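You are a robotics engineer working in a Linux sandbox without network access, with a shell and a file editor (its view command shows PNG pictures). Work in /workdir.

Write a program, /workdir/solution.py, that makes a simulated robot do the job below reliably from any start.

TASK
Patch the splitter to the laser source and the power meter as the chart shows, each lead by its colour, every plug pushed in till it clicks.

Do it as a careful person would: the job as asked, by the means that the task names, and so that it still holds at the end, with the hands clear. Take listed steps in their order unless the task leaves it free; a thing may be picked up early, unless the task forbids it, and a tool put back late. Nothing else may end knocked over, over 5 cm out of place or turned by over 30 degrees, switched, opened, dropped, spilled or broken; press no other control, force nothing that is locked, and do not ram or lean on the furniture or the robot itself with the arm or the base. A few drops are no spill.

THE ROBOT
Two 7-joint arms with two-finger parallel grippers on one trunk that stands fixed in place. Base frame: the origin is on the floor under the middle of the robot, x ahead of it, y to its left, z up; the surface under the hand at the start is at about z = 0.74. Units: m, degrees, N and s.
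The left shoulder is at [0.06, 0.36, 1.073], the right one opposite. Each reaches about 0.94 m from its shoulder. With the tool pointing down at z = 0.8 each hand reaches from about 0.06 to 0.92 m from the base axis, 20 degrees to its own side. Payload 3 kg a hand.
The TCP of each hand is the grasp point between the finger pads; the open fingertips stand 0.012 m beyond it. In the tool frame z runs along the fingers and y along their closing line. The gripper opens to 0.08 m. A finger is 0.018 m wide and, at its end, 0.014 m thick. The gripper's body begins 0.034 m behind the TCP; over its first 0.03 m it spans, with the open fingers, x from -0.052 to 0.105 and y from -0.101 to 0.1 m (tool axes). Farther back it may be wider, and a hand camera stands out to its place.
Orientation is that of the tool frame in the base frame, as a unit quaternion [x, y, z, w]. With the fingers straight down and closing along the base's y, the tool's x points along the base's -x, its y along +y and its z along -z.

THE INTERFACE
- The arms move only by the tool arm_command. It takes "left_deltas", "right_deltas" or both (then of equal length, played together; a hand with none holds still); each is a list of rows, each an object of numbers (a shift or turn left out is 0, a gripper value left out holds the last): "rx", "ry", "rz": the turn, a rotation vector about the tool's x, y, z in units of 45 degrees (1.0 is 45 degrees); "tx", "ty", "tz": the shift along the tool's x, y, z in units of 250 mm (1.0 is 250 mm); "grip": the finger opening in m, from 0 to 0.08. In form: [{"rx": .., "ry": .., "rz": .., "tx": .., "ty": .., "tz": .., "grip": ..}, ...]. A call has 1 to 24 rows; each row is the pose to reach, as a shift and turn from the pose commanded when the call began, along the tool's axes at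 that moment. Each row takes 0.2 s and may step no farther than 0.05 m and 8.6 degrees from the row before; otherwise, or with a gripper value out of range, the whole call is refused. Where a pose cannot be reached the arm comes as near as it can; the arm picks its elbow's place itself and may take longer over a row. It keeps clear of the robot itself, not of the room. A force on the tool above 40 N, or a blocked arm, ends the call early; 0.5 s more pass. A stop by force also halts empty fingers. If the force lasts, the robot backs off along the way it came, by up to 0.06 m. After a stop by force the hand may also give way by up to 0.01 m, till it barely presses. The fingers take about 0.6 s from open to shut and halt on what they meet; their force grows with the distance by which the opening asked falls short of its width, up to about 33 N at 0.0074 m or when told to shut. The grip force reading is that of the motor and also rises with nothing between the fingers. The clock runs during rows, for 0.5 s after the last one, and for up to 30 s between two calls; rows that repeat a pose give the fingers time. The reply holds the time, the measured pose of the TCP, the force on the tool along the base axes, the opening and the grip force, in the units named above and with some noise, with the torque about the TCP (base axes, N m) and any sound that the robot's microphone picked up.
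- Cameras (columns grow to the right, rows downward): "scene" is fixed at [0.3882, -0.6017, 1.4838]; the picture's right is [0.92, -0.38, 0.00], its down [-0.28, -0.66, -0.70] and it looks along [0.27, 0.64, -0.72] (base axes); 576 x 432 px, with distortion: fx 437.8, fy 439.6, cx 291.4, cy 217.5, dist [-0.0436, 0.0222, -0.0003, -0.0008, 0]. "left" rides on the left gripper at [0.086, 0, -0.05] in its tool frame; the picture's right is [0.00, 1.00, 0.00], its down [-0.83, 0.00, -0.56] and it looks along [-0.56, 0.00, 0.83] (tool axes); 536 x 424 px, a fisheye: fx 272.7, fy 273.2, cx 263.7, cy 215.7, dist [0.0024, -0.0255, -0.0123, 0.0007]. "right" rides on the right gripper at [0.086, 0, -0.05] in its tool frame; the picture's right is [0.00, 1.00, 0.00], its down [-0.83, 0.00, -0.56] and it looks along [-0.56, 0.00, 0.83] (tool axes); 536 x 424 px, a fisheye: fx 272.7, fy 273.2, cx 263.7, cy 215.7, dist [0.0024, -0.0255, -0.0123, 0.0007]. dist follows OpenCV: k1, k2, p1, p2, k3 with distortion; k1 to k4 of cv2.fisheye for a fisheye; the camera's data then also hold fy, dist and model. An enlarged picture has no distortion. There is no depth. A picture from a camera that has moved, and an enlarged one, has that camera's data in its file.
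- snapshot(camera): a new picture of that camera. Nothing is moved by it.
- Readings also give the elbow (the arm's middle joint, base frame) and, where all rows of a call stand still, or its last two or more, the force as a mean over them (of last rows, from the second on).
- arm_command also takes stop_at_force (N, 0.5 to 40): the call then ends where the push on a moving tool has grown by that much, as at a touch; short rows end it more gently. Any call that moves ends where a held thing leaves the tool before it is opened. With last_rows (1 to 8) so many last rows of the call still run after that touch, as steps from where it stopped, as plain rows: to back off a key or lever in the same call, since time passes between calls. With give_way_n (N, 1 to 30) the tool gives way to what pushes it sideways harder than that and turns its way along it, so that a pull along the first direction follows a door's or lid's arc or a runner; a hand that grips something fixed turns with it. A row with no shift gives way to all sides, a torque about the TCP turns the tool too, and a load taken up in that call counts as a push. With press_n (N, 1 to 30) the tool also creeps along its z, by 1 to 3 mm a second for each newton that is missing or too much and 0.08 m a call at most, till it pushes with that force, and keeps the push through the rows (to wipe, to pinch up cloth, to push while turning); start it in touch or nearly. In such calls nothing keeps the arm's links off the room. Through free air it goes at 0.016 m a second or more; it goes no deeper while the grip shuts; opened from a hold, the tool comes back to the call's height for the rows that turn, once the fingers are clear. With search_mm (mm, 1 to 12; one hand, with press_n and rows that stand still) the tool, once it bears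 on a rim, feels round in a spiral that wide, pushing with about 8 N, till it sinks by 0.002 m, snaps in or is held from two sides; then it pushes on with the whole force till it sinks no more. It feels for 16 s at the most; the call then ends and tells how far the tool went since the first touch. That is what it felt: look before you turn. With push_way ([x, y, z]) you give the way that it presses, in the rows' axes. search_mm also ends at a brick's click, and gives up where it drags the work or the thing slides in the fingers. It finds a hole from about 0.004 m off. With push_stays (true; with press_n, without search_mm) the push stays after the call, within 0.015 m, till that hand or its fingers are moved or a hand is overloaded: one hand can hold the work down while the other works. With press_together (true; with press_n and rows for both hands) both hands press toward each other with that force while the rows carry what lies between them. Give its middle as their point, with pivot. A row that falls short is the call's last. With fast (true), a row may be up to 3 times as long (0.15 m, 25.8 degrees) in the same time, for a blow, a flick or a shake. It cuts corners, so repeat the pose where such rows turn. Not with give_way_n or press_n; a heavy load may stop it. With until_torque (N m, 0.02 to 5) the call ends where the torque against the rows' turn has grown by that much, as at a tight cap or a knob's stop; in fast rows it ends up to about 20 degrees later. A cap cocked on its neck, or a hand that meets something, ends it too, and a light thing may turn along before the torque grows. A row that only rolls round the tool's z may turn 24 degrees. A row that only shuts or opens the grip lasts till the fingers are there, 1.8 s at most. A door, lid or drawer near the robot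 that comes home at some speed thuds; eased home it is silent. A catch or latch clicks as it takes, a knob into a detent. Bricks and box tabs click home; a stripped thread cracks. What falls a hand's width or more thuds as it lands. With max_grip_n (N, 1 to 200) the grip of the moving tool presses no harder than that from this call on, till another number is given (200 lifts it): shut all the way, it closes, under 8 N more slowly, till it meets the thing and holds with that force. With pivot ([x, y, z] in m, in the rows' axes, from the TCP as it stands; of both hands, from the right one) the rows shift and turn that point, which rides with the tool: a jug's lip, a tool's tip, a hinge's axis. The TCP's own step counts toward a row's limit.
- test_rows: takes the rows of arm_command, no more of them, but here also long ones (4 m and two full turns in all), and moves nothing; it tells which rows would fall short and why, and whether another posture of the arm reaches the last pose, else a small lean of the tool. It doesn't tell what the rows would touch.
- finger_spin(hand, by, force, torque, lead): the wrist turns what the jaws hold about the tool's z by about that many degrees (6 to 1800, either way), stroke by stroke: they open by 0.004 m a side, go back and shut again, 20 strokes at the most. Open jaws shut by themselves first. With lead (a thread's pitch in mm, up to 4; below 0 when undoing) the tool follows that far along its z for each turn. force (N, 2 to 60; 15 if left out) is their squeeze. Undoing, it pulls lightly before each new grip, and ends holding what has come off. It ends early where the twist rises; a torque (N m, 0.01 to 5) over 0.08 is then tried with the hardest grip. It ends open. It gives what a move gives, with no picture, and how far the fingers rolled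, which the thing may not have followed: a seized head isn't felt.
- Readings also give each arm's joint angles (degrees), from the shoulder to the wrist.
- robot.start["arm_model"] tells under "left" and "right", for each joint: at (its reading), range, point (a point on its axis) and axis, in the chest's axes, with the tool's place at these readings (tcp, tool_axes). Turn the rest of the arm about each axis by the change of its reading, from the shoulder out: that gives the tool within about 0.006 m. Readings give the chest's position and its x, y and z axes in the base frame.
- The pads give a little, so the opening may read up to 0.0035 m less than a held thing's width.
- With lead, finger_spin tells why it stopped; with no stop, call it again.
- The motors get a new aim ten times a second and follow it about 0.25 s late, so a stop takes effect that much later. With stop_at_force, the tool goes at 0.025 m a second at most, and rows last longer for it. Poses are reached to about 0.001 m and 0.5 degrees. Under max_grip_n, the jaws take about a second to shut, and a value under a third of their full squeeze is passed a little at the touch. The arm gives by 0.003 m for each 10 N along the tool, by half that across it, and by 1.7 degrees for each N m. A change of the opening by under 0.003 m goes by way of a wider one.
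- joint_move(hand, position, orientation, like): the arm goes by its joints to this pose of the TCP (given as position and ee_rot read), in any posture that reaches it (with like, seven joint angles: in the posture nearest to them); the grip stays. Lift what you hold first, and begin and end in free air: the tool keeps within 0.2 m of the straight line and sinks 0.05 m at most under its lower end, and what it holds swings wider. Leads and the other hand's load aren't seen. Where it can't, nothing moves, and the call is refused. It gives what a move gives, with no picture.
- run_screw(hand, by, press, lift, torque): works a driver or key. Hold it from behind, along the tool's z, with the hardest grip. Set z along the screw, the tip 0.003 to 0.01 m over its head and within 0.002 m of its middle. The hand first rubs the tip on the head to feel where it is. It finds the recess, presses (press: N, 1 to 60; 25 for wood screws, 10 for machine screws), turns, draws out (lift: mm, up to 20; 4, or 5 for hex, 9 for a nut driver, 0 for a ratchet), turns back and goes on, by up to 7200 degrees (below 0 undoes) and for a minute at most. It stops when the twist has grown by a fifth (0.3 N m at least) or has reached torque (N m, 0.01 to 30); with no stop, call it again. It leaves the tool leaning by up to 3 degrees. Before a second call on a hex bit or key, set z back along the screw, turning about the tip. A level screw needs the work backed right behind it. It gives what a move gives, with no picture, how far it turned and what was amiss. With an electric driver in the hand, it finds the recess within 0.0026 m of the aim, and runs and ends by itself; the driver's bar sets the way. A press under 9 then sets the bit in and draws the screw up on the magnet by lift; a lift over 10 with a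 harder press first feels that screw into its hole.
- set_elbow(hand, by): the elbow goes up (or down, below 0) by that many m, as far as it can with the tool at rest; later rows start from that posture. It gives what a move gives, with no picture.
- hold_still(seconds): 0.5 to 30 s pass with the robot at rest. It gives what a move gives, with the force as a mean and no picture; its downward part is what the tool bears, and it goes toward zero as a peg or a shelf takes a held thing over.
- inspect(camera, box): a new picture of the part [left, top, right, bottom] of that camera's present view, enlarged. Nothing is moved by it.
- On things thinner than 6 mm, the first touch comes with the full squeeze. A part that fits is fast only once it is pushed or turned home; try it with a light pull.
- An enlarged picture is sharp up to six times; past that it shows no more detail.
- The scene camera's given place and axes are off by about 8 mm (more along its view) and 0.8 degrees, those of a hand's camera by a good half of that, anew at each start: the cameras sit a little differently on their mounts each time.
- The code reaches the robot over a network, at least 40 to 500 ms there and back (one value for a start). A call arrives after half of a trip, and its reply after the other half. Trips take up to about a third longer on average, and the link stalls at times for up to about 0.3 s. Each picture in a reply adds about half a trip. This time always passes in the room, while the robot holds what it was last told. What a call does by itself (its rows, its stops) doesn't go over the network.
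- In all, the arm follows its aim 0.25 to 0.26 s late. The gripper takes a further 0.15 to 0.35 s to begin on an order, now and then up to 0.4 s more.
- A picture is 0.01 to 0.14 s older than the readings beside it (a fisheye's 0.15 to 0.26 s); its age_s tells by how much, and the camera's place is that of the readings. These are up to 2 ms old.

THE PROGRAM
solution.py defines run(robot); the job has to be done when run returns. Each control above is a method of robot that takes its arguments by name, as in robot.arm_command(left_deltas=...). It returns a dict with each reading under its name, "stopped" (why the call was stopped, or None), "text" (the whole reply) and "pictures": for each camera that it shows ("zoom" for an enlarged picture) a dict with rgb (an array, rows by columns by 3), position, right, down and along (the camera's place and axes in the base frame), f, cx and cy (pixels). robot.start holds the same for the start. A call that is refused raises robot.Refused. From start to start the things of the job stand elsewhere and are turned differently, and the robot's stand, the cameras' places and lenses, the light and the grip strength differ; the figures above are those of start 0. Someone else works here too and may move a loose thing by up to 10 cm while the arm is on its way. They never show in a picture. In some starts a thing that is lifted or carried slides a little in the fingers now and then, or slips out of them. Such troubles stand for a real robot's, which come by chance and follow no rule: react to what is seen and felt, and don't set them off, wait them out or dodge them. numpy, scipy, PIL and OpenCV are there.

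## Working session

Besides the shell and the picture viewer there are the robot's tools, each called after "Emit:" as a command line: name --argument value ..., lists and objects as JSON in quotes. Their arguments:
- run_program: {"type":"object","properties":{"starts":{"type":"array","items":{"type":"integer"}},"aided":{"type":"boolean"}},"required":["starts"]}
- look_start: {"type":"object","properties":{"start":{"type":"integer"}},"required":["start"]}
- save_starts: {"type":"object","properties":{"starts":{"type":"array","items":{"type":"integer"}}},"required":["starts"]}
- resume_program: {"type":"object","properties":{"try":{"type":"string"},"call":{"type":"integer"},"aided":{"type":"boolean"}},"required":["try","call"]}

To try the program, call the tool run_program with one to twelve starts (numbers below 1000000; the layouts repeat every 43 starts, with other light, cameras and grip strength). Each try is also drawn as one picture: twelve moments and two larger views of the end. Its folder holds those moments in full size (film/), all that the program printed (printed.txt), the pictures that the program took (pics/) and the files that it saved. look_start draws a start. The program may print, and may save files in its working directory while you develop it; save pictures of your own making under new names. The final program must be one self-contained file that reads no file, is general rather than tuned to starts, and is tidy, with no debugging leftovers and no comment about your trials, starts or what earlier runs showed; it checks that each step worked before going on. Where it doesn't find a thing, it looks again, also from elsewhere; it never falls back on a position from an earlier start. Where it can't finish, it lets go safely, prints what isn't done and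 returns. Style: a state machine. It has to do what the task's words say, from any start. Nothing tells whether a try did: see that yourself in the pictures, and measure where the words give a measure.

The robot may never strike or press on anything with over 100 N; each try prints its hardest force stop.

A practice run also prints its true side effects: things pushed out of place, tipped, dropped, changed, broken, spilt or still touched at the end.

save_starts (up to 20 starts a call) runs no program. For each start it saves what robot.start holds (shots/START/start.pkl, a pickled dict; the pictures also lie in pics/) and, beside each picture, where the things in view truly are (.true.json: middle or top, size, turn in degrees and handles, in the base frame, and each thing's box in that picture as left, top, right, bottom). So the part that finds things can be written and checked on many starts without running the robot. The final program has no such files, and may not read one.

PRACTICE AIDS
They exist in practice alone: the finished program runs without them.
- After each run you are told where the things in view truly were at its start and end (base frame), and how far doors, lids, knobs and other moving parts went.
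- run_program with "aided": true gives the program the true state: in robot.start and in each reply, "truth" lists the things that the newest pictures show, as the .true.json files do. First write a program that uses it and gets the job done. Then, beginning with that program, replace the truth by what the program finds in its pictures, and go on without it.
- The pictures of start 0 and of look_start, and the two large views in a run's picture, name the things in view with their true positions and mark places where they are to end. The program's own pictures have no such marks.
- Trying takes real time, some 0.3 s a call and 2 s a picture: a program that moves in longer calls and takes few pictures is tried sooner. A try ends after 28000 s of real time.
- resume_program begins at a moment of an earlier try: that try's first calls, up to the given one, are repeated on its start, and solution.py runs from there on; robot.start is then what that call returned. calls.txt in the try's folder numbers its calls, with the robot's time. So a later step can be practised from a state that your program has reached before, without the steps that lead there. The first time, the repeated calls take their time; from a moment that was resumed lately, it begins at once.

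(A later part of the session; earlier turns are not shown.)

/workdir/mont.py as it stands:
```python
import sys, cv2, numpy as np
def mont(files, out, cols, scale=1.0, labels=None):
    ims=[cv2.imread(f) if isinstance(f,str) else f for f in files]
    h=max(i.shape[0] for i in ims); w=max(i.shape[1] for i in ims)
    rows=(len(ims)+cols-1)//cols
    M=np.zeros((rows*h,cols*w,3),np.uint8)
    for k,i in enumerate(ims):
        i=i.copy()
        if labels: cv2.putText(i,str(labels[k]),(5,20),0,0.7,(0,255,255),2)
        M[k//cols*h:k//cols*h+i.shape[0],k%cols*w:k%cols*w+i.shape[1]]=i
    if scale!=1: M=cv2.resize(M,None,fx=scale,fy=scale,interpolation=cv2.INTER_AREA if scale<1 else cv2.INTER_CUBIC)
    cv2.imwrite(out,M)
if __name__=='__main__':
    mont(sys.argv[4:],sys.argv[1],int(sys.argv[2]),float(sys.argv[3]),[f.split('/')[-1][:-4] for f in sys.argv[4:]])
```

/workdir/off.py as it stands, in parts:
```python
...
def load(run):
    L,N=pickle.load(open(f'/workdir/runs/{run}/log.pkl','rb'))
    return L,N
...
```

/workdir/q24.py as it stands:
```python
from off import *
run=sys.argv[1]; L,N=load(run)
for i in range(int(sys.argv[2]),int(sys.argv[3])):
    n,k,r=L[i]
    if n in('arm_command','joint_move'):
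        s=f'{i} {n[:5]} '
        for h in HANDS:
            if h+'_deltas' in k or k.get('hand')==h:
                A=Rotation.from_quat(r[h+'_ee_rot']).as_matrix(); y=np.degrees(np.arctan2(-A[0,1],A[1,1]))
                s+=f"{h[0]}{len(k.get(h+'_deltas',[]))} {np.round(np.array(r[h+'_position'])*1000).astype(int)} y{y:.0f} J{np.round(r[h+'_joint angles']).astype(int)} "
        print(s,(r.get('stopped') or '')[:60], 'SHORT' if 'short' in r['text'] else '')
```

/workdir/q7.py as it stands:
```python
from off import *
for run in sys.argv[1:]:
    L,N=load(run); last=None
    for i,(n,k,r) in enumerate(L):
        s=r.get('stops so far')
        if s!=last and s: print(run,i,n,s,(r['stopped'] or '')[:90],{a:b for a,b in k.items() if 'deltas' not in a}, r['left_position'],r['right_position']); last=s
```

View /workdir/tmp/top.png

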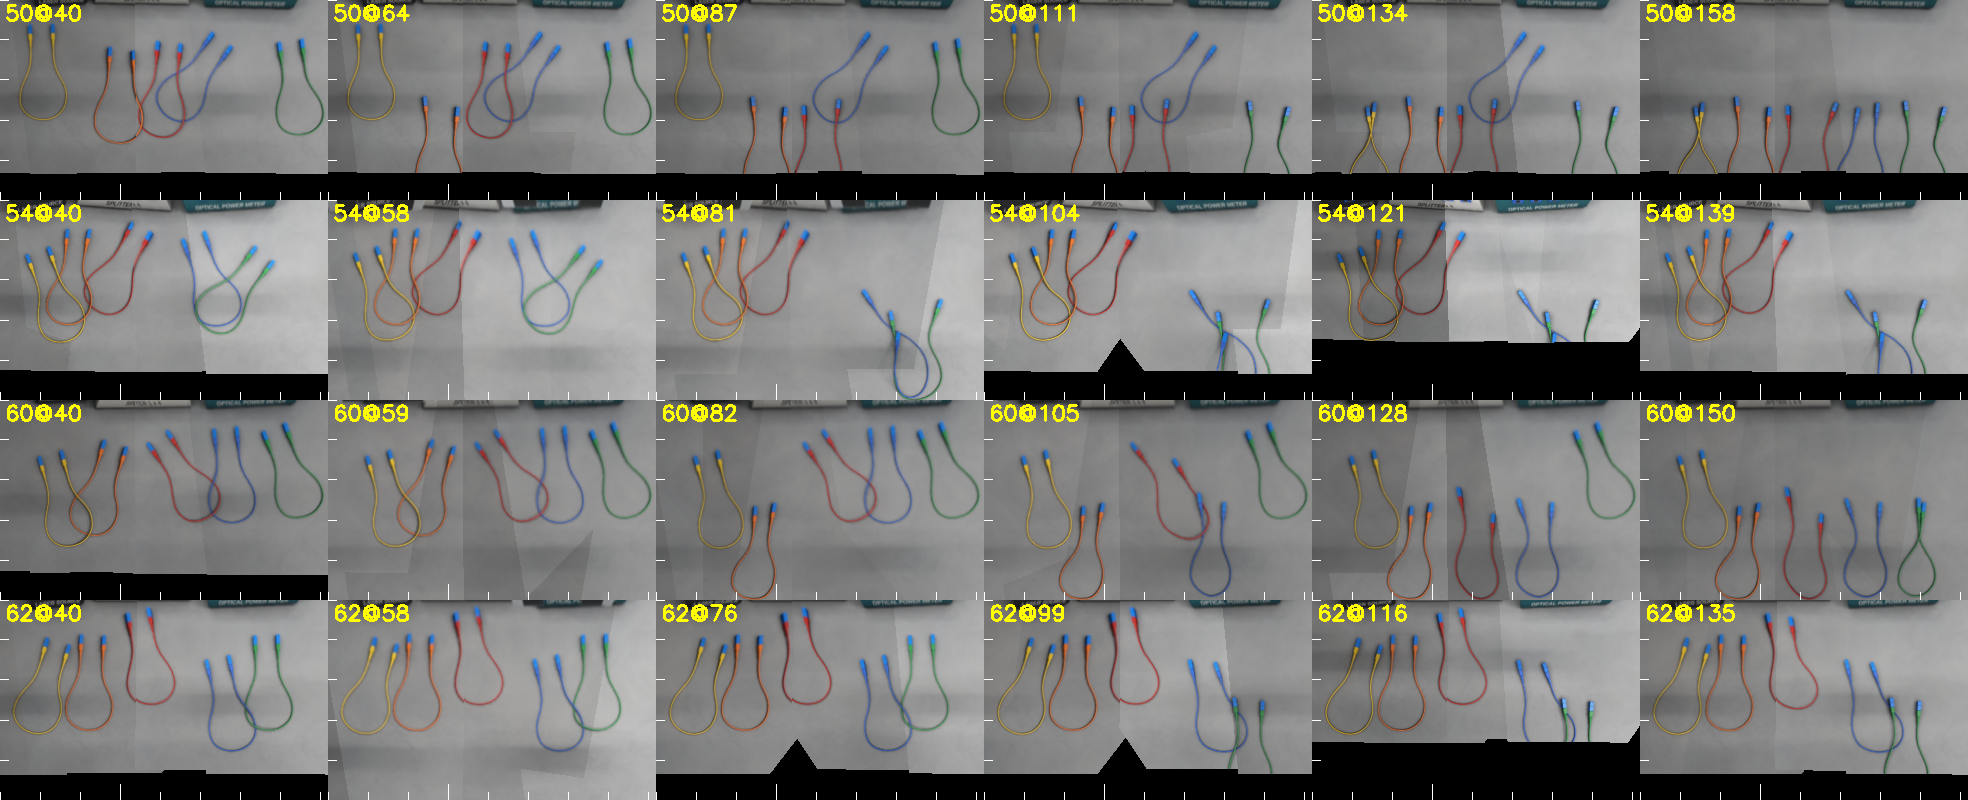

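```bash
cd /workdir && python3 q7.py 019_start49; python3 q24.py 019_start49 38 135 | cut -c1-200 | grep -v "^[0-9]* arm_c r" | head -70; sed -n 140,230p src/c_sockets.py | grep -n "make_boxes" -A12
```

```text
019_start49 65 arm_command 1 stopped in row 7 (left hand): the arm was blocked (forearm on something outside); the comm {} [0.5512, 0.3512, 0.9956] [0.586, -0.0823, 0.9703]
019_start49 90 arm_command 2 stopped in row 8 (left hand): the arm was blocked (forearm on something outside); the comm {} [0.5488, 0.4177, 0.9926] [0.6063, -0.4164, 0.9461]
41 arm_c l6 [570  35 960] y0 J[ 12  22  21 106  -3  62  34] r6 [ 550 -417  992] y-0 J[  5  -3 -12 135  -1  48  -6]   
45 arm_c l18 [479  20 867] y80 J[ 41  17  -2 130   1  33 118]   
46 arm_c l11 [480  23 769] y81 J[ 53  32 -12 127  17  23 108]   
47 arm_c l9 [481  22 754] y81 J[ 55  34 -14 126  21  22 105]   
48 arm_c l10 [480  21 752] y81 J[ 55  35 -14 126  21  22 105]  stopped in row 4 (left hand): the force on the tool changed  
49 arm_c l2 [480  22 752] y81 J[ 55  34 -14 126  21  22 105]   
50 arm_c l1 [480  22 752] y80 J[ 55  34 -14 126  21  22 104]   
51 arm_c l16 [ 461   23 1034] y80 J[ 138   10 -100  126   12   56  111]   
53 arm_c l7 [ 572   58 1032] y68 J[ 91  22 -66 110  24  62  82]   
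55 arm_c l24 [309  56 761] y68 J[ 95  26 -32 149  60  16  74]   
56 arm_c l1 [309  55 761] y68 J[ 95  26 -32 149  60  16  75]   
57 arm_c l8 [448  58 872] y68 J[ 98  21 -58 138  31  35  84]   
58 arm_c l10 [ 557  183 1021] y-0 J[ 88  -1 -68 127  -1  53  20] r10 [ 557 -261 1017] y-0 J[ 13  -3  -2 131   0  52  11]   
59 joint l0 [ 556  180 1020] y0 J[ 88  -1 -68 127  -1  53  21]   
65 arm_c l8 [551 351 996] y0 J[ 72 -12 -70 135 -15  50  12] r8 [586 -82 970] y-0 J[ 22  18   6 109   2  60  27]  stopped in row 7 (left hand): the arm was blocked (forearm o 
82 arm_c l11 [ 556  182 1018] y-0 J[ 80   0 -60 127   0  53  20] r11 [ 556 -261 1019] y0 J[ 125    8 -115  131   10   53    4]   
83 joint l0 [ 556  180 1020] y-0 J[ 80   0 -60 126   0  54  20]   
84 joint r0 [ 556 -260 1020] y0 J[ 14  -4  -2 131   0  53  11]   
90 arm_c l8 [549 418 993] y-0 J[ 64 -10 -70 135 -12  50   2] r8 [ 606 -416  946] y0 J[ -2  14  -4 118   0  58  -6]  stopped in row 8 (left hand): the arm was blocked (forearm o 
107 arm_c l13 [ 555  181 1019] y-0 J[ 73   0 -53 127  -1  53  20] r13 [ 556 -263 1017] y0 J[-68 -16  76 131  20  54  -3]   
108 joint r0 [ 556 -260 1020] y0 J[  4  -4   8 131   1  53  11]   
114 arm_c l6 [608 190 957] y-0 J[ 62  25 -50 111  23  65   1] r6 [ 550 -420  992] y0 J[ -5  -3  -2 135   0  48  -7]   
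118 arm_c l20 [522 195 869] y-90 J[ 55  13 -34 139  14  31 -81]   
119 arm_c l11 [523 193 768] y-90 J[ 46  29 -22 135  32  20 -93]   
120 arm_c l8 [521 194 755] y-90 J[ 45  31 -20 135  33  19 -94]   
121 arm_c l5 [522 194 752] y-90 J[ 44  32 -19 134  33  18 -94]   
122 arm_c l1 [522 194 752] y-90 J[ 44  32 -19 134  33  18 -94]   
123 arm_c l16 [ 502  196 1032] y-90 J[ 60 -13 -39 136 -10  55 -62]   
125 arm_c l5 [ 571  196 1034] y-84 J[ 59   0 -42 124   1  56 -66]   
127 arm_c l24 [305 197 760] y-83 J[ 37  16  10 166  54  -4 -90]   
128 arm_c l1 [305 197 760] y-83 J[ 36  16  11 166  54  -4 -90]   
129 arm_c l8 [445 195 874] y-84 J[ 67   1 -44 153   1  26 -61]   
130 arm_c l12 [ 555  180 1022] y0 J[ 60  -1 -40 127  -1  54  21] r12 [ 556 -262 1021] y-0 J[  4  -4   7 131   0  53  11]   
85:def make_boxes():
86-    return {
87-        "source": Box("source", "black", 0.13, 0.104, {"OUT": 0.0}),
88-        "splitter": Box("splitter", "white", 0.24, 0.079,
89-                        {"IN": 0.09, "1": 0.03, "2": -0.01, "3": -0.05, "4": -0.09}),
90-        "meter": Box("meter", "teal", 0.22, 0.104, {"A": 0.06, "B": 0.02, "C": -0.02, "D": -0.06}),
91-    }
```

```bash
cd /workdir && python3 - <<'E'
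from off import *
L,N=load('019_start49')
for i in (41,45,50,51,53,55,57,58,59,65,82,83,90,107,130):
    r=L[i][2]; print(i,r['left_position'],r['left_elbow'],np.round(r['left_joint angles']), r['right_elbow'])
print(L[59][2]['text'][:600])
print(L[65][2]['text'][:500])
m=L[0][2]['arm_model']['left']
print(m)
E
head -5 runs/019_start49/calls.txt; sed -n 57,61p runs/019_start49/calls.txt
cat > solution.py <<'E'
def run(robot):
    r=robot.start
    print(r['left_elbow'],r['left_joint angles'])
    for by in (0.3,0.1):
        try:
            r=robot.set_elbow(hand='left',by=by); print(r['text'][:200]); print(r['left_position'],r['left_elbow'],r['left_joint angles'],r['time_s'])
        except robot.Refused as e: print(e)
E
```

```text
41 [0.5698, 0.0353, 0.9599] [0.2427, 0.2922, 1.3363] [ 12.  22.  21. 106.  -3.  62.  34.] [0.122, -0.3712, 1.3923]
45 [0.4787, 0.0195, 0.8674] [0.1919, 0.2465, 1.3522] [ 41.  17.  -2. 130.   1.  33. 118.] [0.122, -0.3712, 1.3923]
50 [0.4802, 0.0223, 0.7525] [0.2167, 0.1688, 1.2891] [ 55.  34. -14. 126.  21.  22. 104.] [0.122, -0.3712, 1.3923]
51 [0.4608, 0.0226, 1.0336] [0.0813, 0.2721, 1.3866] [ 138.   10. -100.  126.   12.   56.  111.] [0.1212, -0.371, 1.3935]
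53 [0.5725, 0.0577, 1.0318] [0.1332, 0.2076, 1.3491] [ 91.  22. -66. 110.  24.  62.  82.] [0.1222, -0.3695, 1.3917]
55 [0.3092, 0.0558, 0.7608] [0.0833, 0.1537, 1.3273] [ 95.  26. -32. 149.  60.  16.  74.] [0.1222, -0.3695, 1.3917]
57 [0.4477, 0.0582, 0.8717] [0.1085, 0.1997, 1.3537] [ 98.  21. -58. 138.  31.  35.  84.] [0.1222, -0.3695, 1.3917]
58 [0.5568, 0.1827, 1.0213] [0.1385, 0.3353, 1.392] [ 88.  -1. -68. 127.  -1.  53.  20.] [0.1228, -0.3467, 1.3913]
59 [0.5559, 0.1805, 1.0202] [0.1347, 0.3347, 1.3884] [ 88.  -1. -68. 127.  -1.  53.  21.] [0.1228, -0.3467, 1.3913]
65 [0.5512, 0.3512, 0.9956] [0.1237, 0.4207, 1.3868] [ 72. -12. -70. 135. -15.  50.  12.] [0.2173, -0.2867, 1.3504]
82 [0.5562, 0.1819, 1.0179] [0.1364, 0.331, 1.3898] [ 80.   0. -60. 127.   0.  53.  20.] [0.1166, -0.3071, 1.3887]
83 [0.5563, 0.1797, 1.0204] [0.1364, 0.331, 1.3898] [ 80.   0. -60. 126.   0.  54.  20.] [0.1166, -0.3071, 1.3887]
90 [0.5488, 0.4177, 0.9926] [0.1185, 0.4177, 1.3902] [ 64. -10. -70. 135. -12.  50.   2.] [0.216, -0.3706, 1.3594]
107 [0.5549, 0.1814, 1.0189] [0.137, 0.3331, 1.3854] [ 73.  -0. -53. 127.  -1.  53.  20.] [0.1108, -0.2665, 1.3827]
130 [0.5552, 0.1802, 1.0221] [0.1356, 0.3348, 1.3878] [ 60.  -1. -40. 127.  -1.  54.  21.] [0.12, -0.3435, 1.3934]
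time_s: 113.6
left_position: [0.5559, 0.1805, 1.0202]
left_ee_rot: [-0.001, 1.0, -0.001, 0.002]
left_contact_force: [1.2, 1.1, 0.2]
left_torque: [0.03, 0.01, 0.01]
left_finger_gap: 0.0182
left_grip_force: 0.0
left_joint angles: [88.0, -0.7, -68.0, 126.8, -0.9, 53.2, 20.6]
left_elbow: [0.1347, 0.3347, 1.3884]
right_position: [0.5569, -0.261, 1.0172]
right_ee_rot: [0.0, 1.0, 0.0, -0.001]
right_contact_force: [0.5, 0.0, -0.3]
right_torque: [0.0, 0.0, 0.0]
right_finger_gap: 0.0184
right_grip_force: 0.1
right_joint angles: [13.3, -3.3, -2.0, 130.9, -0.1, 52.5, 11.4]
right_elbow: [0.1228, -0.3467, 1
time_s: 122.2
left_position: [0.5512, 0.3512, 0.9956]
left_ee_rot: [0.0, 1.0, 0.001, 0.002]
left_contact_force: [0.2, -0.1, 0.0]
left_torque: [0.02, -0.01, -0.02]
left_finger_gap: 0.0182
left_grip_force: 0.1
left_joint angles: [72.5, -12.3, -70.5, 135.1, -15.4, 49.9, 12.3]
left_elbow: [0.1237, 0.4207, 1.3868]
right_position: [0.586, -0.0823, 0.9703]
right_ee_rot: [0.002, 0.998, -0.001, -0.061]
right_contact_force: [-0.8, -0.5, -0.4]
right_torque: [0.02, 0.0, 0.01]
right_finger_gap: 0.0184
right_
{'at': [12.02, 3.69, 5.92, 115.91, -0.44, 60.42, 18.16], 'range': [[-164.0, 164.0], [-99.0, 99.0], [-164.0, 164.0], [6.0, 174.0], [-164.0, 164.0], [-33.0, 179.0], [-209.0, 119.0]], 'point': [[0.06, 0.36, 0.0], [0.06, 0.36, 0.0], [0.0799, 0.3558, 0.3153], [0.1582, 0.3304, 0.3101], [0.5145, 0.2142, 0.1922], [0.5145, 0.2142, 0.1922], [0.5981, 0.1868, 0.0852]], 'axis': [[0.0, 0.0, -1.0], [0.2083, 0.9781, 0.0], [-0.063, 0.0134, -0.9979], [0.3079, 0.9514, -0.0067], [-0.8263, 0.2709, 0.4937], [0.3115, 0.9502, 0.0], [0.0001, 0.0, 1.0]], 'slides': [False, False, False, False, False, False, False], 'tcp': [0.598, 0.1868, -0.0148], 'tool_axes': [[-1.0, -0.0001, 0.0001], [-0.0001, 1.0, 0.0], [-0.0001,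 0.0, -1.0]]}
1 1.6 s arm_command
2 2.8 s hold_still
3 3.0 s inspect
4 4.3 s inspect
5 7.3 s arm_command
57 107.9 s arm_command
58 110.5 s arm_command
59 113.6 s joint_move
60 114.7 s hold_still
61 114.8 s inspect
```

Emit:
resume_program --try "019_start49" --call 58

```text
start 49: the program ran to its end; ended at 112 s after 2 calls; force stops 0; side effects: none; picture: runs/020_start49/film.png
truly, at the start (base frame, m): yellow test lead middle [0.602, 0.189, 0.742]; yellow plug middle [0.731, 0.198, 0.744], turned -99.0 degrees; yellow plug middle [0.722, 0.142, 0.744], turned -99.0 degrees; blue test lead middle [0.601, -0.251, 0.742]; blue plug middle [0.713, -0.186, 0.744], turned -72.0 degrees; blue plug middle [0.73, -0.24, 0.744], turned -72.0 degrees; orange test lead middle [0.56, 0.021, 0.742]; orange plug middle [0.668, 0.091, 0.744], turned -69.0 degrees; orange plug middle [0.688, 0.039, 0.744], turned -69.0 degrees; green test lead middle [0.597, -0.426, 0.742]; green plug middle [0.706, -0.358, 0.744], turned -71.0 degrees; green plug middle [0.725, -0.411, 0.744], turned -71.0 degrees; red test lead middle [0.588, -0.01, 0.742]; red plug middle [0.72, -0.026, 0.744], turned -110.0 degrees; red plug middle [0.693, -0.079, 0.744], turned -105.0 degrees; laser source middle [0.854, 0.154, 0.792], turned -90.0 degrees
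truly, at the end (base frame, m): yellow test lead middle [0.602, 0.189, 0.742]; yellow plug middle [0.731, 0.198, 0.744], turned -99.0 degrees; yellow plug middle [0.722, 0.142, 0.744], turned -99.0 degrees; blue test lead middle [0.601, -0.251, 0.742]; blue plug middle [0.713, -0.186, 0.744], turned -72.0 degrees; blue plug middle [0.73, -0.24, 0.744], turned -72.0 degrees; orange test lead middle [0.384, 0.036, 0.742]; orange plug middle [0.508, 0.089, 0.744], turned -79.0 degrees; orange plug middle [0.511, 0.02, 0.747], turned -85.0 degrees; green test lead middle [0.597, -0.426, 0.742]; green plug middle [0.706, -0.358, 0.744], turned -71.0 degrees; green plug middle [0.725, -0.411, 0.744], turned -71.0 degrees; red test lead middle [0.582, -0.011, 0.742]; red plug middle [0.718, -0.026, 0.744], turned -107.0 degrees; red plug middle [0.688, -0.077, 0.744], turned -110.0 degrees; laser source middle [0.854, 0.154, 0.792], turned -90.0 degrees
[0.1375, 0.3378, 1.3891] [88.0, -0.8, -68.2, 126.7, -1.0, 53.4, 20.4]
time_s: 111.4
left_position: [0.5571, 0.1824, 1.021]
left_ee_rot: [-0.001, 1.0, -0.001, 0.002]
left_contact_force: [-0.9, -0.9, 0.1]
left_torque: [0.01, 0.0, 0.02]
left_finger_gap: 0.0182
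left_grip_fo
[0.5571, 0.1824, 1.021] [0.1375, 0.3378, 1.3891] [88.0, -0.8, -68.2, 126.7, -1.0, 53.4, 20.5] 111.4
time_s: 112.4
left_position: [0.5571, 0.1824, 1.021]
left_ee_rot: [-0.001, 1.0, -0.001, 0.002]
left_contact_force: [0.3, 0.4, -0.3]
left_torque: [-0.01, -0.01, -0.01]
left_finger_gap: 0.0182
left_grip
[0.5571, 0.1824, 1.021] [0.1375, 0.3378, 1.3891] [88.0, -0.8, -68.2, 126.7, -1.0, 53.4, 20.5] 112.4
```

```bash
cd /workdir && cat > solution.py <<'E'
def run(robot):
    r=robot.start
    for p,like in (([0.556,0.18,1.02],[20,0,0,127,0,53,20]),([0.62,0.26,1.02],[10,10,0,115,0,55,10]),([0.556,0.18,1.02],[20,0,0,127,0,53,20])):
        try:
            r=robot.joint_move(hand='left',position=p,orientation=[0,1,0,0],like=like); print(r['left_position'],r['left_elbow'],r['left_joint angles'],r['time_s'])
        except robot.Refused as e: print(e)
E
```

```text
(no output)
```

Emit:
resume_program --try "019_start49" --call 58

```text
start 49: the program ran to its end; ended at 118 s after 3 calls; force stops 0; side effects: none; picture: runs/021_start49/film.png
truly, at the start (base frame, m): yellow test lead middle [0.602, 0.189, 0.742]; yellow plug middle [0.731, 0.198, 0.744], turned -99.0 degrees; yellow plug middle [0.722, 0.142, 0.744], turned -99.0 degrees; blue test lead middle [0.601, -0.251, 0.742]; blue plug middle [0.713, -0.186, 0.744], turned -72.0 degrees; blue plug middle [0.73, -0.24, 0.744], turned -72.0 degrees; orange test lead middle [0.56, 0.021, 0.742]; orange plug middle [0.668, 0.091, 0.744], turned -69.0 degrees; orange plug middle [0.688, 0.039, 0.744], turned -69.0 degrees; green test lead middle [0.597, -0.426, 0.742]; green plug middle [0.706, -0.358, 0.744], turned -71.0 degrees; green plug middle [0.725, -0.411, 0.744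], turned -71.0 degrees; red test lead middle [0.588, -0.01, 0.742]; red plug middle [0.72, -0.026, 0.744], turned -110.0 degrees; red plug middle [0.693, -0.079, 0.744], turned -105.0 degrees; laser source middle [0.854, 0.154, 0.792], turned -90.0 degrees
truly, at the end (base frame, m): yellow test lead middle [0.602, 0.189, 0.742]; yellow plug middle [0.731, 0.198, 0.744], turned -99.0 degrees; yellow plug middle [0.722, 0.142, 0.744], turned -99.0 degrees; blue test lead middle [0.601, -0.251, 0.742]; blue plug middle [0.713, -0.186, 0.744], turned -72.0 degrees; blue plug middle [0.73, -0.24, 0.744], turned -72.0 degrees; orange test lead middle [0.384, 0.036, 0.742]; orange plug middle [0.508, 0.089, 0.744], turned -79.0 degrees; orange plug middle [0.511, 0.02, 0.747], turned -85.0 degrees; green test lead middle [0.597, -0.426, 0.742]; green plug middle [0.706, -0.358, 0.744], turned -71.0 degrees; green plug middle [0.725, -0.411, 0.744], turned -71.0 degrees; red test lead middle [0.582, -0.011, 0.742]; red plug middle [0.718, -0.026, 0.744], turned -107.0 degrees; red plug middle [0.688, -0.077, 0.744], turned -110.0 degrees; laser source middle [0.854, 0.154, 0.792], turned -90.0 degrees
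[0.5557, 0.1804, 1.0202] [0.1385, 0.3372, 1.3896] [88.0, -0.7, -68.0, 126.8, -0.9, 53.2, 20.6] 113.4
[0.62, 0.26, 1.0199] [0.1722, 0.3351, 1.377] [16.1, 6.6, -6.2, 118.2, 1.1, 55.1, 9.4] 116.3
[0.5554, 0.1799, 1.0199] [0.1353, 0.3297, 1.3875] [21.3, -0.3, -1.3, 126.9, 0.1, 53.1, 19.9] 117.6
```

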